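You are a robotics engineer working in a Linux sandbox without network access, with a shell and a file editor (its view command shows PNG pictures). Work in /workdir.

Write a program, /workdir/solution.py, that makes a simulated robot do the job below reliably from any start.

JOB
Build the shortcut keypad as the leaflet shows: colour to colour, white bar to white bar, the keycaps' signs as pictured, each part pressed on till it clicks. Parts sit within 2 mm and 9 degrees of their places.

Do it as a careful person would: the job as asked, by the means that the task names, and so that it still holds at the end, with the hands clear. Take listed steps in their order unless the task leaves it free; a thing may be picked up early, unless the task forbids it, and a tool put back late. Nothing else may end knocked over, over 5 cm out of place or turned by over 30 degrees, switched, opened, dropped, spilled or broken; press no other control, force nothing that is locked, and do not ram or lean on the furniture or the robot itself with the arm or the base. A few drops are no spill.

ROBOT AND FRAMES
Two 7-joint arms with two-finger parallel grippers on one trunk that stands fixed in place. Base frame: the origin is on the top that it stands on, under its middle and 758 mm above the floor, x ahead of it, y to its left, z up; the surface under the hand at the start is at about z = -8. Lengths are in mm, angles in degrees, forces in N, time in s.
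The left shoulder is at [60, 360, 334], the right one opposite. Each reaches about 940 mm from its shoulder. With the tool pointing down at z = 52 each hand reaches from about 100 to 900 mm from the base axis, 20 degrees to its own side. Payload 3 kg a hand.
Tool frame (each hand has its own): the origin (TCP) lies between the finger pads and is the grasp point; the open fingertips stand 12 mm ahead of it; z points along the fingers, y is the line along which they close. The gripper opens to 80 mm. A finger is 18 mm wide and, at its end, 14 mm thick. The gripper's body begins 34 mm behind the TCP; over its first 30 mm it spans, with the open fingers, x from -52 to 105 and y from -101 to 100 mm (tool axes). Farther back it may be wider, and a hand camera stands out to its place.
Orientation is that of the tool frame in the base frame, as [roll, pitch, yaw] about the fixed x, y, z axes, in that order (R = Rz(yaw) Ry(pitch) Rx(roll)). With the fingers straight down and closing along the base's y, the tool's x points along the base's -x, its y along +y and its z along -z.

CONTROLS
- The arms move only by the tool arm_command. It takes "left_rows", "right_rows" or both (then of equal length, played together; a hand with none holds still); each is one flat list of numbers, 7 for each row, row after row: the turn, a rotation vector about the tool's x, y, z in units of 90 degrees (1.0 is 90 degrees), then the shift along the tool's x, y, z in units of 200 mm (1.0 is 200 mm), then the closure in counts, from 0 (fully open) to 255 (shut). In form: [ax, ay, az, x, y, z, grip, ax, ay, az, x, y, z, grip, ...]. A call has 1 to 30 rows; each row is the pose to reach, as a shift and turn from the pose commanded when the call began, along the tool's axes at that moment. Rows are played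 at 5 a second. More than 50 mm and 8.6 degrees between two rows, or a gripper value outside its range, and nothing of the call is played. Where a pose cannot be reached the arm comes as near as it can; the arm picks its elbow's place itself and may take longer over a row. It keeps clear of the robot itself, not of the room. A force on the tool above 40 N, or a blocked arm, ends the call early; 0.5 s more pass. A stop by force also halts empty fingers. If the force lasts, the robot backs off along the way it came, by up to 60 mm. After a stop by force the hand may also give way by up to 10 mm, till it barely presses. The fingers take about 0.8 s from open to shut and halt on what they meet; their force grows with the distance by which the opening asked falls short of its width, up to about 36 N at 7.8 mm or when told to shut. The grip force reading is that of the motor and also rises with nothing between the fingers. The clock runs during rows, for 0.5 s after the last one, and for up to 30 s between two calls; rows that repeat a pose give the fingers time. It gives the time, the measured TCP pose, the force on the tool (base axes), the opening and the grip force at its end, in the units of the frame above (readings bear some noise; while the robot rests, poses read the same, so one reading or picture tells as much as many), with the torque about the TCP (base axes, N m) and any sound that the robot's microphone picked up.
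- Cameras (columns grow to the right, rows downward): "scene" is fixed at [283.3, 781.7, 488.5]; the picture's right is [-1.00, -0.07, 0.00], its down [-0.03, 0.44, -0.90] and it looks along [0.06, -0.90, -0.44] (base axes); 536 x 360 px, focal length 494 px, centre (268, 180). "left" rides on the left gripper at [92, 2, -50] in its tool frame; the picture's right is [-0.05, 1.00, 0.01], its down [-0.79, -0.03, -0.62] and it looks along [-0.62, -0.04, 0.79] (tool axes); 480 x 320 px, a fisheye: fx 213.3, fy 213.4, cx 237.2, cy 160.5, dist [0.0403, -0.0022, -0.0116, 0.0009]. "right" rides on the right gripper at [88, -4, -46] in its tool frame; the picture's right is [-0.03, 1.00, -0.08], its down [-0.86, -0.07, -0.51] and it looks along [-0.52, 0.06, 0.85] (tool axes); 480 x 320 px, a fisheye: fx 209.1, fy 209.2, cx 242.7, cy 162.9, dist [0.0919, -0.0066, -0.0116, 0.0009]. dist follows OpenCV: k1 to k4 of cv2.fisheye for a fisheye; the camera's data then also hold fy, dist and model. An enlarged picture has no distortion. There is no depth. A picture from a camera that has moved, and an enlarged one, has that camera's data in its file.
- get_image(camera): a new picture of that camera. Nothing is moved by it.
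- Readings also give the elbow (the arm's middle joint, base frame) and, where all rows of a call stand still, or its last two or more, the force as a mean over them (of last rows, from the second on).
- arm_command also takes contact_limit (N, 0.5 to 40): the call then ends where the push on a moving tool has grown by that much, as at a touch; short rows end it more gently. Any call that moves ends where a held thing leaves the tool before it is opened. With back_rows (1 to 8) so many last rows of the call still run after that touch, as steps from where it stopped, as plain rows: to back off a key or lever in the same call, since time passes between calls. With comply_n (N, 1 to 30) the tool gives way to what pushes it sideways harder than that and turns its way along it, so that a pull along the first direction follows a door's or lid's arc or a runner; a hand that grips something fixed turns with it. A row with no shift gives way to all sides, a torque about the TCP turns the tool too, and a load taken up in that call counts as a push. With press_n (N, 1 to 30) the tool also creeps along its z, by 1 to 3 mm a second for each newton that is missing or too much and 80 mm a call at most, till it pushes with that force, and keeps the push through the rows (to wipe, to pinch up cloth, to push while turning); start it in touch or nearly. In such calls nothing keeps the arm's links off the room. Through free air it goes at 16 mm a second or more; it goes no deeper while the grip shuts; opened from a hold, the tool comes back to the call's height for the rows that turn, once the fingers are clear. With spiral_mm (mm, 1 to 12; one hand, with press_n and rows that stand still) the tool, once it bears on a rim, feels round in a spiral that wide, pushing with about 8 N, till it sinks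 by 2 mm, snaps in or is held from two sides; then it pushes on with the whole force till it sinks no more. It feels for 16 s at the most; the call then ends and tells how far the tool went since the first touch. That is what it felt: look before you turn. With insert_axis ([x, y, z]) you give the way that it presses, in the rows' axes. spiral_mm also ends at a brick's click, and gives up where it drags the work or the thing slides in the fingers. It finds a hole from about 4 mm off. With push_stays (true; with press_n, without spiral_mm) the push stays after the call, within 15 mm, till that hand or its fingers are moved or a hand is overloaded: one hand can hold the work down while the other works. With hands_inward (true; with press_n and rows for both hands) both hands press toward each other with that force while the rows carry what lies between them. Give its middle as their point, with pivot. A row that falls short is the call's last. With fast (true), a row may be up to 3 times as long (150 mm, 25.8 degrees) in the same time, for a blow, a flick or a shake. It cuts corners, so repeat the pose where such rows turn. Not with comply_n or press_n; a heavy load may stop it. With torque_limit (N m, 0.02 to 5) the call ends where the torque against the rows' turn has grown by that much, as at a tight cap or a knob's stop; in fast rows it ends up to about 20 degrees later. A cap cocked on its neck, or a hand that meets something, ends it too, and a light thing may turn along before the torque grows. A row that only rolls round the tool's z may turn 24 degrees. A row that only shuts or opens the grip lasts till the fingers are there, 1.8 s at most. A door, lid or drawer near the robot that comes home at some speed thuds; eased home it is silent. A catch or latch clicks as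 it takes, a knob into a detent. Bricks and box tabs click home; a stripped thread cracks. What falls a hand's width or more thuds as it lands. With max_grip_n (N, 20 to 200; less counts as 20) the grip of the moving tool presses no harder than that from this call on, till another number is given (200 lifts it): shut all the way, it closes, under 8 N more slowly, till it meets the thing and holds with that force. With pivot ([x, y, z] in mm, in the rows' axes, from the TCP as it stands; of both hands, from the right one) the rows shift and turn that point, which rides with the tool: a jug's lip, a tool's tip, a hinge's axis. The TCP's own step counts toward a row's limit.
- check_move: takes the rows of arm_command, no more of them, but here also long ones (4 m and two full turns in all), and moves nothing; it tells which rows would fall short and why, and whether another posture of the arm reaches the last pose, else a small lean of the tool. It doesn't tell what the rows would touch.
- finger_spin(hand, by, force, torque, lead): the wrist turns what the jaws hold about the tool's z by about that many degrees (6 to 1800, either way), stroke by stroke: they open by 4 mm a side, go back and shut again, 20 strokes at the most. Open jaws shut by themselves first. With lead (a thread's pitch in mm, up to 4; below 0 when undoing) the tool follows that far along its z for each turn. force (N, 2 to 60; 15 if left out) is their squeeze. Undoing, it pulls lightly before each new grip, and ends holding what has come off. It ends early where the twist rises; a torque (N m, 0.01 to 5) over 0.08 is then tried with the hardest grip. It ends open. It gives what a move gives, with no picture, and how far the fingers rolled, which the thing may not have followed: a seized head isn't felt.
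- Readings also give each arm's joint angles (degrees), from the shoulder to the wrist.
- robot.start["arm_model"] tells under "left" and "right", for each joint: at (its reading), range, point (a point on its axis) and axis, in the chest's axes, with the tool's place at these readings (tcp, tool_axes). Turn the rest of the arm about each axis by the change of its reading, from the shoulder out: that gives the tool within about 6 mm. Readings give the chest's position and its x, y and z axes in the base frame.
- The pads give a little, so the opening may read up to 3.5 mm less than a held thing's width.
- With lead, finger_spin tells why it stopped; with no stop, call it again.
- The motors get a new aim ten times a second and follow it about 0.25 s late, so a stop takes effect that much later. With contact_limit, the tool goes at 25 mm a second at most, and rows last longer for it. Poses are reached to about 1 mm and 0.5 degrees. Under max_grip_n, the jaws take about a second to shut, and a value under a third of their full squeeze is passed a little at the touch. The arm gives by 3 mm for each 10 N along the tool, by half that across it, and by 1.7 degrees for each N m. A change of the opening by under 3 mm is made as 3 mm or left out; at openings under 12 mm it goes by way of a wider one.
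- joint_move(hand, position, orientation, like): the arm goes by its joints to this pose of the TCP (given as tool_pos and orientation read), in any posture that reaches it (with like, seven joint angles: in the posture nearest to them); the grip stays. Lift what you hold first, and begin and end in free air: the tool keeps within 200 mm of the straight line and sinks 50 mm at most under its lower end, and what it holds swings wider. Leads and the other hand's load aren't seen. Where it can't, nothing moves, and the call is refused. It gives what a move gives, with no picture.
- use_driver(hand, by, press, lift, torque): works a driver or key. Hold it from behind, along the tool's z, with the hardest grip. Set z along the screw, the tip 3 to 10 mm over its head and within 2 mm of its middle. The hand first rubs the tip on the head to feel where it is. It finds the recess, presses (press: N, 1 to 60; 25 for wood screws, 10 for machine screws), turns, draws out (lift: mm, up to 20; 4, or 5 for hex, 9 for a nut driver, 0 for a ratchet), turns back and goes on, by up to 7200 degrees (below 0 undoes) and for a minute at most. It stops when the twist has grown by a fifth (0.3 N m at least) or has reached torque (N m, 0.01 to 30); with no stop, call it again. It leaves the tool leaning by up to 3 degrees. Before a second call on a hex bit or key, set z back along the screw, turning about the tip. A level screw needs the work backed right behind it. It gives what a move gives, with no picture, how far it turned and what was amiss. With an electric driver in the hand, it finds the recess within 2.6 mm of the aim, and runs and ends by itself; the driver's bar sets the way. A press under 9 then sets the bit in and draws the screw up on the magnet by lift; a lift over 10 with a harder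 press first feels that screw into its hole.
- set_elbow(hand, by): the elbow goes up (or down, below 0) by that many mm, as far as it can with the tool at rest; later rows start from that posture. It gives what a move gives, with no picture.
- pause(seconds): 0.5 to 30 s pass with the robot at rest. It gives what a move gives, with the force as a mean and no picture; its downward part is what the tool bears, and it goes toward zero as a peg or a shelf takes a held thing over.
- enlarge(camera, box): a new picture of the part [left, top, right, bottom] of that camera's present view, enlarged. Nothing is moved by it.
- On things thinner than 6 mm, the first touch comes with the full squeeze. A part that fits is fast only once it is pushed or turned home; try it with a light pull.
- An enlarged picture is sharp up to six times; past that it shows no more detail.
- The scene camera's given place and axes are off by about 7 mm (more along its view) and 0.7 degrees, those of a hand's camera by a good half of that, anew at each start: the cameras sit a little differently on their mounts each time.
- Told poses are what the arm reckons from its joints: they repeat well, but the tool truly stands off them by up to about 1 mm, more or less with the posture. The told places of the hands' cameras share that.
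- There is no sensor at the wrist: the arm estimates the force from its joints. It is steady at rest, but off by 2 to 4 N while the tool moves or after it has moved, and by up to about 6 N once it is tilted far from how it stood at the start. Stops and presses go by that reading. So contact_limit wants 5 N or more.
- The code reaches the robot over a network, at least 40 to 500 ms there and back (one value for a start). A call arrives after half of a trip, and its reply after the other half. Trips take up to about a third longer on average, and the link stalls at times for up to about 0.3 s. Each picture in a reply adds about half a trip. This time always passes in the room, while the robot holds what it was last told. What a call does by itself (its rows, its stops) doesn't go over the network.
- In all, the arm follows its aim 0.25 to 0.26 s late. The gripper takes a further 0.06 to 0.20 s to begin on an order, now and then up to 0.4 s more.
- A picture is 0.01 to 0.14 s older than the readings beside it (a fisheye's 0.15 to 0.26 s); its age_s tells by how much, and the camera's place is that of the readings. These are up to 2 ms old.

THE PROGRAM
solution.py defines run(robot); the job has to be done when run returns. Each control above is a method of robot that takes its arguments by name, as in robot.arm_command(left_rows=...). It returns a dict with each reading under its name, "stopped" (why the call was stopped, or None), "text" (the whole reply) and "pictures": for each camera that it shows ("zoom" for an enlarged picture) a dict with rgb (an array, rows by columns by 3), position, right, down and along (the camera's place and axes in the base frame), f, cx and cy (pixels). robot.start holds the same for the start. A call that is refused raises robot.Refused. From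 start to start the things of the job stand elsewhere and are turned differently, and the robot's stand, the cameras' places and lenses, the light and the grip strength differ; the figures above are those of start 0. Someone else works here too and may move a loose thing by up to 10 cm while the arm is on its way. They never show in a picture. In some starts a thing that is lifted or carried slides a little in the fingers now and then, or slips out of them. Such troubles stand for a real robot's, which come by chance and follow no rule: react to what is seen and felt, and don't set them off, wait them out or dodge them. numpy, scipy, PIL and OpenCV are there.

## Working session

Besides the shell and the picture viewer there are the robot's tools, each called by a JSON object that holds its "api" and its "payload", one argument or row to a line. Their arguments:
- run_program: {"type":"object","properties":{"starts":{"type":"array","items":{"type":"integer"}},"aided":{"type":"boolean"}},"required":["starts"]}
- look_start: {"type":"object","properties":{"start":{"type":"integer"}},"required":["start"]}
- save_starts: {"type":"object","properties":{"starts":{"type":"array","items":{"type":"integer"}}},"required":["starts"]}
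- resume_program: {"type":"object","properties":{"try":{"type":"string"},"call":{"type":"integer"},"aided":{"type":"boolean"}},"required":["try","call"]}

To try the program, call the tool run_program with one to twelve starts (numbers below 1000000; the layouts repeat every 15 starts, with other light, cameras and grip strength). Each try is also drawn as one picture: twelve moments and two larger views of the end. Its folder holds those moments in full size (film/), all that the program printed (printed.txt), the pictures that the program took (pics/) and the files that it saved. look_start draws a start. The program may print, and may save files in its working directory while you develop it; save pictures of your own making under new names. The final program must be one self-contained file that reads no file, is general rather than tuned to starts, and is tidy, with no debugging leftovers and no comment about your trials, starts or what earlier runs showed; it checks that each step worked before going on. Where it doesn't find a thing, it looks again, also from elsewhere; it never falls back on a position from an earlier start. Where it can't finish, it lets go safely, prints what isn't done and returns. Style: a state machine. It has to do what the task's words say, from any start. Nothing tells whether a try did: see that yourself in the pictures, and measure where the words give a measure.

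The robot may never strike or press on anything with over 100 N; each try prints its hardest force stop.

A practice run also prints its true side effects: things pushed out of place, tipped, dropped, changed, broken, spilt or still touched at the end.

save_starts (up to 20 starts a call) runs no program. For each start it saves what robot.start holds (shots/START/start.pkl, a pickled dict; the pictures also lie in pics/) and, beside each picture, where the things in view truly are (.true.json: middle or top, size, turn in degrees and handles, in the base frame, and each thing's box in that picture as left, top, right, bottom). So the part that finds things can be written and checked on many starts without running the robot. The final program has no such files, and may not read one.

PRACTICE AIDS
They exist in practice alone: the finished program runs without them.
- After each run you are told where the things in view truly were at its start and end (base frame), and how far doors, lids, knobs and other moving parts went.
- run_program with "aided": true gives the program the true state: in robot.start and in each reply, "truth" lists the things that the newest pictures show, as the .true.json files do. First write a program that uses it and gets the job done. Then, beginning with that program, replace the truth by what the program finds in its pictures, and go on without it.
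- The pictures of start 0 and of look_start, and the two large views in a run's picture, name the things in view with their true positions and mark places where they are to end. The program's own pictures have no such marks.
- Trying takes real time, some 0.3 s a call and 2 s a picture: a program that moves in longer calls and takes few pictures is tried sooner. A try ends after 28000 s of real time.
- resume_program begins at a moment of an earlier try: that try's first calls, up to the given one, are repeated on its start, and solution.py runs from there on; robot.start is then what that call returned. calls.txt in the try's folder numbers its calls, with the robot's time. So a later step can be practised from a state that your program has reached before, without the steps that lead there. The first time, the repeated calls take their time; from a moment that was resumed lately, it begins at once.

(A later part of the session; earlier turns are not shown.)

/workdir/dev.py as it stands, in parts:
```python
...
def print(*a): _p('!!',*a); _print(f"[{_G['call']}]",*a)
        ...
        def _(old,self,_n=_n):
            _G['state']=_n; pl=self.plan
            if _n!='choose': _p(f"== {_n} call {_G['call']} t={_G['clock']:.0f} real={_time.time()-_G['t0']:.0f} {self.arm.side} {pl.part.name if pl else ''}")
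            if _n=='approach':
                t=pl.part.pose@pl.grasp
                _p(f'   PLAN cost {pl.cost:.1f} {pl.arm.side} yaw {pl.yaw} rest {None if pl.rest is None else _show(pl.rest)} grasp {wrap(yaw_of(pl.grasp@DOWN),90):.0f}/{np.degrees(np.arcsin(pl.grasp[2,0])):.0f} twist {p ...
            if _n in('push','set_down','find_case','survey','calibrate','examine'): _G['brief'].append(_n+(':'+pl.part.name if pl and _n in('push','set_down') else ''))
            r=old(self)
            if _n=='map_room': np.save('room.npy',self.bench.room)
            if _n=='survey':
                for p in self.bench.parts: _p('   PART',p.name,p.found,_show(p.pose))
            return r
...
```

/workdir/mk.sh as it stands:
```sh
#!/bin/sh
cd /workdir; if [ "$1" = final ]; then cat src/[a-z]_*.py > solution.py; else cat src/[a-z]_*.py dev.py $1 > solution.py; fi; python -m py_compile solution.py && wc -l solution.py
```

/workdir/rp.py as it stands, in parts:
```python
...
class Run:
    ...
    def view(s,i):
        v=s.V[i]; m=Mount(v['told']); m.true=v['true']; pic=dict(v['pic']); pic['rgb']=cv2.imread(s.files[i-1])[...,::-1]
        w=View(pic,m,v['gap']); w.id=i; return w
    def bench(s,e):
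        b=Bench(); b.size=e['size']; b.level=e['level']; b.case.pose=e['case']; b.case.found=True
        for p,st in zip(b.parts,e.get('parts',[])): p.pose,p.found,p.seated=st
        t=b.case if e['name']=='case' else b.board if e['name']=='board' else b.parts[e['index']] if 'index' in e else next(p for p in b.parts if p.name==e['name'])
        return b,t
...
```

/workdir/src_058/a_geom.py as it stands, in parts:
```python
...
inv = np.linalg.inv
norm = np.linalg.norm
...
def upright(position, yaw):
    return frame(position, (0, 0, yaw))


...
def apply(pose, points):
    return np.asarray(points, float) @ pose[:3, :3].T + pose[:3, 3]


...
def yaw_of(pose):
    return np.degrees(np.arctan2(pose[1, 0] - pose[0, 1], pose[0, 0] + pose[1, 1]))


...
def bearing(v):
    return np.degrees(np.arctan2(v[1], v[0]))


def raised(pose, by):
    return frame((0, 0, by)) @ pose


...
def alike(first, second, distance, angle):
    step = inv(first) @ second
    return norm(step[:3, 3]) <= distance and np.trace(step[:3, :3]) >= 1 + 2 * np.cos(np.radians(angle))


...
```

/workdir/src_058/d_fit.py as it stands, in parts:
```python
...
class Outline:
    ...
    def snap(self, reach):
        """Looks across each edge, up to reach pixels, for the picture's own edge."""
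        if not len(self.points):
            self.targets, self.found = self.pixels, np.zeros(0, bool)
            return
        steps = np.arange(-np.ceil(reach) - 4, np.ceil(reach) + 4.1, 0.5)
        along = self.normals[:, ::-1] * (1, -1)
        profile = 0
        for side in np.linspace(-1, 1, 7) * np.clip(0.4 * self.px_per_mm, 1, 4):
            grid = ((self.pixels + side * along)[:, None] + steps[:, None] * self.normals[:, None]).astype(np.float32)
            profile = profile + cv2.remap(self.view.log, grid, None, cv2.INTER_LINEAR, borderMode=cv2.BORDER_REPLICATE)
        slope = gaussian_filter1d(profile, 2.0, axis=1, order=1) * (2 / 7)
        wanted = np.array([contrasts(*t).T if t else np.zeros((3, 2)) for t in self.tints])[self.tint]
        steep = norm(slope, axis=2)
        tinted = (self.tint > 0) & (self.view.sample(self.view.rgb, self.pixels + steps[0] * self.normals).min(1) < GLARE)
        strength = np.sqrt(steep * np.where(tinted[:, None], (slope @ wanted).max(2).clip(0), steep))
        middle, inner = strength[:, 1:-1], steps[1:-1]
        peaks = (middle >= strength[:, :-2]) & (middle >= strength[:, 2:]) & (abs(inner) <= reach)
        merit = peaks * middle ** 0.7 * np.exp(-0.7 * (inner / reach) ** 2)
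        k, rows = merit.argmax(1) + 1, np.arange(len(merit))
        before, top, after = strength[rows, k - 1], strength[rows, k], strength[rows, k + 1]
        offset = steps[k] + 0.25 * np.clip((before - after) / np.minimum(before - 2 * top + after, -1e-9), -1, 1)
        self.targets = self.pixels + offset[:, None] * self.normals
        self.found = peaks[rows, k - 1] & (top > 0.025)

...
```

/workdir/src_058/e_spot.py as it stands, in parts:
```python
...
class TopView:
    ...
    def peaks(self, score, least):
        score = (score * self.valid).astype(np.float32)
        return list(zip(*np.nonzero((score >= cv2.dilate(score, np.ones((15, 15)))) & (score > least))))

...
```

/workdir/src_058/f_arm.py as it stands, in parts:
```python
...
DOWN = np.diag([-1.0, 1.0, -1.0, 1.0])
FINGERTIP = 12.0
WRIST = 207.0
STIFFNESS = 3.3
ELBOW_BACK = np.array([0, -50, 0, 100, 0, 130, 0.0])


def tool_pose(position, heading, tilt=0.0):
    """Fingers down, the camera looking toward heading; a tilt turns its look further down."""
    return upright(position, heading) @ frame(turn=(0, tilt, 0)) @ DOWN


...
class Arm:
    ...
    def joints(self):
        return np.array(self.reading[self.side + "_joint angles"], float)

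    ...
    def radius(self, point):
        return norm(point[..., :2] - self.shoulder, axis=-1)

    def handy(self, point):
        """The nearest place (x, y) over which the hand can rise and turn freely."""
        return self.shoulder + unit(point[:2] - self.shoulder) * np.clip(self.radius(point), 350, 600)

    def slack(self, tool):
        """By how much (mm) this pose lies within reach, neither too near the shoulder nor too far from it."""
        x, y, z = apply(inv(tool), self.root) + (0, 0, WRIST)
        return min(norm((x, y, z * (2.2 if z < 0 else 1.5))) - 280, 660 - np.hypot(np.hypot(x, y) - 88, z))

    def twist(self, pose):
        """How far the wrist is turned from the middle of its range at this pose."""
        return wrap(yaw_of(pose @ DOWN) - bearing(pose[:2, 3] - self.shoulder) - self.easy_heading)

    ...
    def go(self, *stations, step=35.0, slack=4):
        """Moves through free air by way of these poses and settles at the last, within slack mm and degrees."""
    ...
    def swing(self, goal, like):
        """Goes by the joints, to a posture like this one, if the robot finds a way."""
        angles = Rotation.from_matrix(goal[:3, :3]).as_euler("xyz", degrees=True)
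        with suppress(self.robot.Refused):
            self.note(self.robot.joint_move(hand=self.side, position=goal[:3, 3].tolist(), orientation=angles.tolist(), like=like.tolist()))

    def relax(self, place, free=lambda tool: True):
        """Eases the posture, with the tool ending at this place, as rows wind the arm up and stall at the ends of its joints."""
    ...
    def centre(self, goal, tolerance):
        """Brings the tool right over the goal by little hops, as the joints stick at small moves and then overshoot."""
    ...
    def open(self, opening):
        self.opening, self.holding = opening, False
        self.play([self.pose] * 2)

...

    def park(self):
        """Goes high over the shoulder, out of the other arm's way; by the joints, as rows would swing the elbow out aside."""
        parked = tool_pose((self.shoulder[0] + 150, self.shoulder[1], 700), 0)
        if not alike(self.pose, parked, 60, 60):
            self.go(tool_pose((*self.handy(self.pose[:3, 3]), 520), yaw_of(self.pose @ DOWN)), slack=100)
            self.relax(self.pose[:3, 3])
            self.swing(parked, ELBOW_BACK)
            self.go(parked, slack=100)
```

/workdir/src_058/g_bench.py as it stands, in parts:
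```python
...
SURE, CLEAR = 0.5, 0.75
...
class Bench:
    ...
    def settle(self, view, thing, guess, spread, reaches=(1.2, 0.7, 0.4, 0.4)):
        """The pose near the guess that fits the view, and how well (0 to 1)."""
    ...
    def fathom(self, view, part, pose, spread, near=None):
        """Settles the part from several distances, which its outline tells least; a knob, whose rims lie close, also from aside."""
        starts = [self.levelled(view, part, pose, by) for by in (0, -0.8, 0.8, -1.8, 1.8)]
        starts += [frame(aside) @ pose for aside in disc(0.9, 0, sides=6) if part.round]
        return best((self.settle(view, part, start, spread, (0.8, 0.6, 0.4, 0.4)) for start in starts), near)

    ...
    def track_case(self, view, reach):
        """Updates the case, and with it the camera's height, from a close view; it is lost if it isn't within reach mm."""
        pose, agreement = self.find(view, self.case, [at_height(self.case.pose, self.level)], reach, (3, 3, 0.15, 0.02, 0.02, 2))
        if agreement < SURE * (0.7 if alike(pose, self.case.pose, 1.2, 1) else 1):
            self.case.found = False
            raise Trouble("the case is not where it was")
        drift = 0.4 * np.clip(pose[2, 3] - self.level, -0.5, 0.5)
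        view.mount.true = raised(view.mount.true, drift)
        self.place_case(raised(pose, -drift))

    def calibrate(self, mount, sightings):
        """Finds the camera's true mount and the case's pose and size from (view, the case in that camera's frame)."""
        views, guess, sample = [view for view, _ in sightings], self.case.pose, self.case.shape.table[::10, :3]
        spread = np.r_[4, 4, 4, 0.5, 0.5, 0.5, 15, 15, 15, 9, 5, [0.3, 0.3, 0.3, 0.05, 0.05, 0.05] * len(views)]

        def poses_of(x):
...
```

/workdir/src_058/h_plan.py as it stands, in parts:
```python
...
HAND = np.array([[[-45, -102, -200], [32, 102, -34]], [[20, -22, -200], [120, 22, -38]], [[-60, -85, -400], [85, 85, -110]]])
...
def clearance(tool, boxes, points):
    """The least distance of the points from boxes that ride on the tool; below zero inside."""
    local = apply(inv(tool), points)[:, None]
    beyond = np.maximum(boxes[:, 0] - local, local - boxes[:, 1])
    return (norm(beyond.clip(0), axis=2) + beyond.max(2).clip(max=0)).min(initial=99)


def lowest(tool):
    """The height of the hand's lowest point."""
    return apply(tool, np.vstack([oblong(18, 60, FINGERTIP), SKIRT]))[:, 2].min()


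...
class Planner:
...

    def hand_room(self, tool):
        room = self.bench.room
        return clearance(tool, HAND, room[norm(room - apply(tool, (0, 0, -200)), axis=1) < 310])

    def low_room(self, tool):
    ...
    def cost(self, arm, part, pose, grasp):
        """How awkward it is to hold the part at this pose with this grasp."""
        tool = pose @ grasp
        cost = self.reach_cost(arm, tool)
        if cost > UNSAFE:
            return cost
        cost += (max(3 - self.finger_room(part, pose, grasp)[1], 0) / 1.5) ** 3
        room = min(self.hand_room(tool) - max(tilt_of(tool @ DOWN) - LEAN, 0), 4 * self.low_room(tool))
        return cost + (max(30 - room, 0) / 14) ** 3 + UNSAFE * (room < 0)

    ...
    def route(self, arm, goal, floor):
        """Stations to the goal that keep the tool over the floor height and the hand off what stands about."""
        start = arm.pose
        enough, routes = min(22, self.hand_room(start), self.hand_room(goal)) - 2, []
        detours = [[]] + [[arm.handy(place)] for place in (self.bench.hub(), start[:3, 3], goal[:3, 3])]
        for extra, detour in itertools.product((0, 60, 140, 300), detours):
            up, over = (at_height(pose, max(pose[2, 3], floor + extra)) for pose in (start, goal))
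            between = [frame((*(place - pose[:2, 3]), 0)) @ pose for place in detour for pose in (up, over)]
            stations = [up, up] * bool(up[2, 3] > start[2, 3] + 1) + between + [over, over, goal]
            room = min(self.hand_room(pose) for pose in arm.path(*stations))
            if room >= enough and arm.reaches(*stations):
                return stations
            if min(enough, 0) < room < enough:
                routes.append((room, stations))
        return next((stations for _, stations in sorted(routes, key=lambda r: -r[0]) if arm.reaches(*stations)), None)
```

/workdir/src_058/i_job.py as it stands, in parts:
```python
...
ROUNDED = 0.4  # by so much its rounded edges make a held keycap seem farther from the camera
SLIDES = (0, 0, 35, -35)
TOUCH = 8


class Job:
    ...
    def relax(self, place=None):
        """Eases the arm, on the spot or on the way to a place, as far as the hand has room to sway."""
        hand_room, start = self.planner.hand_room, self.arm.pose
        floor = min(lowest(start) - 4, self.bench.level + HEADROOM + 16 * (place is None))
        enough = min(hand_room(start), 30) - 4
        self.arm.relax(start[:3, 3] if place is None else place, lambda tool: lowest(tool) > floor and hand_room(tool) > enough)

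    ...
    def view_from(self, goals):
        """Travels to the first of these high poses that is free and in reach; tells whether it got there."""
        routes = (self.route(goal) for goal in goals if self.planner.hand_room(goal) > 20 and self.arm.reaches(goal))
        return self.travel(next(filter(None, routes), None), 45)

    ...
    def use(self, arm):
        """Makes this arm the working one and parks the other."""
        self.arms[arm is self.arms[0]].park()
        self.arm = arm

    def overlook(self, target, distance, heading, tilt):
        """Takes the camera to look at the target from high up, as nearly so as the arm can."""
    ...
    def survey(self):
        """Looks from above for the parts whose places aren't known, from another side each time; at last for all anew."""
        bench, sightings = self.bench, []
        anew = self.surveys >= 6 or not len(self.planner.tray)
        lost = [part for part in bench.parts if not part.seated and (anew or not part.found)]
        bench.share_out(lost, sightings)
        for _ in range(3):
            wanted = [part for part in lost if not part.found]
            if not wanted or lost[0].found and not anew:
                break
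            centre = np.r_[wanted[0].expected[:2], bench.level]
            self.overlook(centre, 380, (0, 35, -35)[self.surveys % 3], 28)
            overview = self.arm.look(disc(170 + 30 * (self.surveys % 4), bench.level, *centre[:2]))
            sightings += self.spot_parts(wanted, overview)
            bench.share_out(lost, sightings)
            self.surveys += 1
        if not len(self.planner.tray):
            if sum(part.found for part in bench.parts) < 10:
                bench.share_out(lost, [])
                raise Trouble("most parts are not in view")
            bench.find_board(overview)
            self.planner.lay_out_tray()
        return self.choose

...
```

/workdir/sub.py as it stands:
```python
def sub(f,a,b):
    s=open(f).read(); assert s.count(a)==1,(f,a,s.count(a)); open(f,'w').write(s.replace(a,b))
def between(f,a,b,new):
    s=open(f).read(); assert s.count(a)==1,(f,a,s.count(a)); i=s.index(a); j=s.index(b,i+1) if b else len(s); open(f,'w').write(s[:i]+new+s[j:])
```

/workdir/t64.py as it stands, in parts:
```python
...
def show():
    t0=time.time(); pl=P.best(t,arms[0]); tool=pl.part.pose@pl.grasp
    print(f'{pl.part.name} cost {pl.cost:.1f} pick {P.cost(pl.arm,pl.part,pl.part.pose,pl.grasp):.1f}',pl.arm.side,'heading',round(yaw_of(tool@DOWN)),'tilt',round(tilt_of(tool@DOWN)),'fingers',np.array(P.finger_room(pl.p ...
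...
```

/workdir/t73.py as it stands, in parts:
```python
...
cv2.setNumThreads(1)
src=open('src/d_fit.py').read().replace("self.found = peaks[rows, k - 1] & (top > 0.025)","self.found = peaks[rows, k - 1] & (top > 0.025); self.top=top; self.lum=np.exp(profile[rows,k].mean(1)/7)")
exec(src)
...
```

```bash
cd /workdir && cat > e.py <<'E'
from sub import *
F,G,H,I,D='src/f_arm.py','src/g_bench.py','src/h_plan.py','src/i_job.py','src/d_fit.py'
sub(F,'ELBOW_BACK = np.array([0, -50, 0, 100, 0, 130, 0.0])\n','')
sub(F,'WRIST = 207.0\n','WRIST, WRIST_OFFSET = 207.0, 88.0\n')
sub(F,'np.hypot(x, y) - 88, z)','np.hypot(x, y) - WRIST_OFFSET, z)')
sub(F,'''    def twist(self, pose):''','''    def forearm_room(self, tool, other):
        """How far the forearm's bulge beside the wrist stays from the other arm's shoulder; for want of room,
        the robot would swing the elbow out."""
        wrist = apply(tool, (0, 0, -WRIST))
        bulge = apply(upright(wrist, bearing(wrist[:2] - self.shoulder)), (-WRIST_OFFSET, 80 * np.sign(other.shoulder[1]), 0))
        x, y, z = apply(inv(upright(other.root, other.joints[0] * other.linkage.axes[0, 2])), bulge)
        return norm((x, max(abs(y) - 70, 0), z)) - 105

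    def twist(self, pose):''')
between(F,'    def park(self):',None,'''    def park(self, turn=0):
        """Goes high over the shoulder, with that turned inward by so much; by the joints, as rows would swing the elbow far out."""
        parked = tool_pose((self.shoulder[0] + 150, self.shoulder[1], 700), 0)
        if not alike(self.pose, parked, 60, 60):
            self.go(tool_pose((*self.handy(self.pose[:3, 3]), 520), yaw_of(self.pose @ DOWN)), slack=100)
            self.relax(self.pose[:3, 3])
        self.swing(parked, np.array([turn, -50, -turn / 4, 100, -turn / 4, 130, 0.7 * turn]))
        self.go(parked, slack=100)
''')
sub(H,'''    def hand_room(self, tool):
        room = self.bench.room
        return clearance(tool, HAND, room[norm(room - apply(tool, (0, 0, -200)), axis=1) < 310])
''','''    def other(self, arm):
        return self.arms[arm is self.arms[0]]

    def hand_room(self, arm, tool):
        """How far the hand is from the tall things about it, and the forearm from the other arm."""
        near = self.bench.room[norm(self.bench.room - apply(tool, (0, 0, -200)), axis=1) < 310]
        return min(clearance(tool, HAND, near), arm.forearm_room(tool, self.other(arm)))
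''')
sub(H,'self.hand_room(tool) - max','self.hand_room(arm, tool) - max')
sub(H,'self.hand_room(start), self.hand_room(goal)','self.hand_room(arm, start), self.hand_room(arm, goal)')
sub(H,'self.hand_room(pose) for','self.hand_room(arm, pose) for')
sub(I,'hand_room, start = self.planner.hand_room, self.arm.pose','arm, room, start = self.arm, self.planner.hand_room, self.arm.pose')
sub(I,'min(hand_room(start), 30)','min(room(arm, start), 30)')
sub(I,'self.arm.relax(start[:3, 3] if place is None else place, lambda tool: lowest(tool) > floor and hand_room(tool) > enough)','arm.relax(start[:3, 3] if place is None else place, lambda tool: lowest(tool) > floor and room(arm, tool) > enough)')
sub(I,'self.planner.hand_room(goal) > 20','self.planner.hand_room(self.arm, goal) > 20')
sub(I,'''        """Makes this arm the working one and parks the other."""
        self.arms[arm is self.arms[0]].park()
''','''        """Makes this arm the working one and parks the other, its shoulder's narrow side toward a case that lies near."""
        other, case = self.planner.other(arm), self.bench.case
        other.park(35 * (case.found and other.radius(self.bench.centre(case)) < 300))
''')
sub('dev.py','self.planner.hand_room(t)','self.planner.hand_room(pl.arm,t)')
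sub(D,'self.found = peaks[rows, k - 1] & (top > 0.025)','self.found = peaks[rows, k - 1] & (top > np.where(self.tint > 0, 0.025, 0.04))')
between(G,'''        if agreement < SURE * (0.7 if alike(pose, self.case.pose, 1.2, 1) else 1):''','        view.mount.true = raised(view.mount.true, drift)','''        drift = 0.4 * np.clip(pose[2, 3] - self.level, -0.5, 0.5)
        if agreement < CLEAR:
            free, better = self.fathom(view, self.case, pose, (3, 3, 3, 0.02, 0.02, 2))
            if better > max(agreement + 0.2, SURE):
                pose, agreement, drift = free, better, free[2, 3] - self.level
        if agreement < SURE * (0.7 if alike(pose, self.case.pose, 1.2, 1) else 1):
            self.case.found = False
            raise Trouble("the case is not where it was")
''')
sub(I,'''            self.overlook(centre, 380, (0, 35, -35)[self.surveys % 3], 28)
''','''            aside = STANDPOINTS[self.surveys % len(STANDPOINTS) * (not anew)]
            self.overlook(centre + aside, 380, (0, 35, -35)[self.surveys % 3], 28)
''')
sub(I,'SLIDES = (0, 0, 35, -35)\n','SLIDES = (0, 0, 35, -35)\nSTANDPOINTS = ((0, 0, 0), (20, -130, 0), (20, 130, 0), (-90, 0, 0), (100, 0, 0))\n')
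E
python e.py && ./mk.sh x1.py && cat > t74.py <<'E'
exec(open('ld.py').read())
r=Run('059_start183')
for vid in (44,47,50):
    e=next(e for e in r.log if e['view']==vid); b,t=r.bench(e); v=r.view(vid); m=v.mount.true.copy()
    class Trouble(Exception): pass
    try: b.track_case(v,6); print(vid,show(b.case.pose),(v.mount.true-m)[2,3], b.settle(v,t,b.case.pose,(3,3,.15,.02,.02,2))[1])
    except Exception as x: print(vid,x)
E
python t74.py; python t36.py 059_start173 144 168
```

```text
2134 solution.py
44 [ 258.7  -206.77   12.8 ][  0.    0.  100.2] -2.1887326666632276 0.8304943806176621
47 [ 258.79 -206.45   12.8 ][  0.    0.  100.3] -2.3334402280419297 0.8161689011579575
50 [ 258.56 -206.59   12.8 ][  0.    0.  100.3] -2.235564161340875 0.8044835465037311
v144 knob was q0.54 t88 u-19.8 | q0.46 f0.00 t0 u-19.8 [519.9   15.49   0.18] 2.6s
v145 knob was q0.17 t88 u-0.3 | q0.35 f0.00 t88 u-0.3 [308.29  57.57  22.35] 3.6s
v146 knob was q0.37 t88 u-19.8 | q0.35 f0.00 t88 u-19.8 [490.27 129.34   2.82] 3.0s
v145 knob was q0.47 t0 u-19.8 | q0.42 f0.00 t0 u-19.8 [361.51  34.89   0.18] 3.3s
v144 knob was q0.39 t88 u-19.8 | q0.27 f0.00 t88 u-19.8 [465.73 -17.66   2.79] 2.4s
v145 knob was q0.17 t88 u-0.3 | q0.20 f0.36 t88 u-0.3 [296.45  45.21  22.28] 3.8s
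v145 knob was q0.06 t0 u-0.3 | q0.00 f0.36 t0 u-0.3 [298.62  44.59  19.66] 3.2s
v145 knob was q0.20 t89 u-0.3 | q0.20 f0.36 t89 u-0.3 [299.16  47.9   22.19] 3.7s
v148 knob was q0.44 t88 u-19.8 | q0.43 f0.00 t88 u-19.8 [518.62  19.14   2.76] 2.8s
v149 knob was q0.45 t0 u9.8 | q0.40 f0.00 t0 u-0.3 [305.95  56.38  19.66] 3.8s
v150 knob was q0.45 t88 u-19.8 | q0.39 f0.00 t88 u-19.8 [489.17 129.44   2.84] 2.7s
v151 knob was q0.36 t88 u-0.3 | q0.27 f0.01 t0 u9.8 [285.76  61.63  29.79] 3.4s
v148 knob was q0.44 t88 u-19.8 | q0.37 f0.00 t88 u-19.8 [466.14  -9.25   2.86] 2.6s
v152 knob was q0.43 t87 u-19.8 | q0.42 f0.00 t87 u-19.8 [360.89  35.27   2.89] 3.4s
v153 knob was q0.09 t88 u9.8 | q0.06 f0.37 t0 u-0.3 [298.49  45.77  19.66] 3.6s
v149 knob was q0.42 t0 u-0.3 | q0.29 f0.00 t88 u9.8 [325.01  96.07  32.43] 3.6s
v154 knob was q0.57 t0 u-0.3 | q0.02 f0.55 t88 u3.5 [327.81  55.72  26.07] 4.1s
v155 knob was q0.54 t88 u-0.3 | q0.43 f0.00 t0 u-0.3 [304.8   54.54  19.66] 3.8s
v156 knob was q0.55 t0 u3.5 | q0.36 f0.03 t0 u-0.3 [305.09  54.5   19.66] 4.0s
v158 knob was q0.02 t88 u-0.3 | q0.02 f0.41 t88 u9.8 [294.91  47.39  32.41] 3.3s
v158 knob was q0.08 t88 u9.8 | q0.04 f0.41 t88 u9.8 [298.09  47.26  32.41] 3.5s
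v159 knob was q0.44 t88 u-0.3 | q0.32 f0.00 t88 u-19.8 [360.5   35.94   2.86] 2.9s
v158 knob was q0.64 t88 u-0.3 | q0.53 f0.00 t89 u-0.3 [319.82  95.55  22.23] 3.2s
v160 knob was q0.43 t88 u-0.3 | q0.38 f0.00 t88 u-0.3 [273.49 124.47  22.27] 2.0s
v161 knob was q0.49 t0 u-0.3 | q0.38 f0.00 t180 u-0.3 [318.79 139.42  19.66] 3.1s
v158 knob was q0.19 t88 u-0.3 | q0.10 f0.30 t88 u-0.3 [298.54 131.23  22.31] 3.2s
v162 knob was q0.36 t0 u-19.8 | q0.27 f0.00 t66 u-19.8 [ 471.58 -108.98    4.75] 1.5s
v163 knob was q0.47 t88 u-0.3 | q0.30 f0.15 t89 u-0.3 [319.7   95.36  22.21] 4.1s
v165 knob was q0.26 t180 u-0.3 | q0.26 f0.35 t180 u-0.3 [296.25  48.6   19.66] 3.3s
v165 knob was q0.20 t88 u-0.3 | q0.18 f0.35 t180 u-0.3 [295.59  44.76  19.66] 3.7s
v165 knob was q0.20 t88 u-0.3 | q0.19 f0.35 t88 u-0.3 [297.36  45.49  22.27] 3.7s
v165 knob was q0.39 t0 u9.8 | q0.32 f0.21 t88 u-0.3 [313.75  94.51  22.27] 3.6s
v166 knob was q0.43 t88 u-0.3 | q0.26 f0.00 t88 u-0.3 [259.29 119.49  22.28] 2.0s
v166 knob was q0.37 t89 u11.8 | q0.30 f0.17 t88 u-0.3 [297.38 130.89  22.32] 3.1s
v165 knob was q0.43 t88 u-4.8 | q0.36 f0.00 t165 u-0.3 [355.7   38.34  21.71] 3.0s
v166 knob was q0.47 t0 u-0.3 | q0.39 f0.00 t180 u-0.3 [318.18 138.96  19.66] 3.2s
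v167 knob was q0.56 t88 u9.8 | q0.26 f0.03 t0 u-3.8 [309.36 133.13  16.14] 2.5s
v168 knob was q0.24 t109 u7.7 | q0.17 f0.40 t111 u-0.3 [311.99 134.9   23.81] 3.6s
```

```bash
cd /workdir && cp -r src src_065 && ./mk.sh x1.py && python -c "import solution" && wc -l solution.py && cat sm.sh && ls runs | tail -5 && df -h . | tail -1
```

```text
2134 solution.py
2134 solution.py
#!/bin/bash
# one-line-ish summary per run folder
for d in "$@"; do echo "--- $d"; grep -hE "CAL|TOUCH" $d/log.txt | sed -e 's/  */ /g' | cut -c1-70 | tr '\n' ' '; echo
echo -n " cost:"; grep PLAN $d/log.txt | awk '{printf " %s",$3}'; echo
echo -n " stand:"; grep STAND $d/log.txt | sed -e 's/\[.*//' | awk '{printf " %s",$NF}'; echo " | spirals $(grep -c spiral_mm $d/log.txt) snaps $(grep -c 'heard: snap' $d/log.txt) short $(grep -c 'check:' $d/log.txt)"
grep -hE "passed its limit|left the tool|thud" $d/log.txt | sed -e 's/  */ /g' | cut -c1-190 | head -5
done
060_start177
061_start177
062_start177
063_start177
064_start177
/dev/vda        252G   13G   69G  16% /
```

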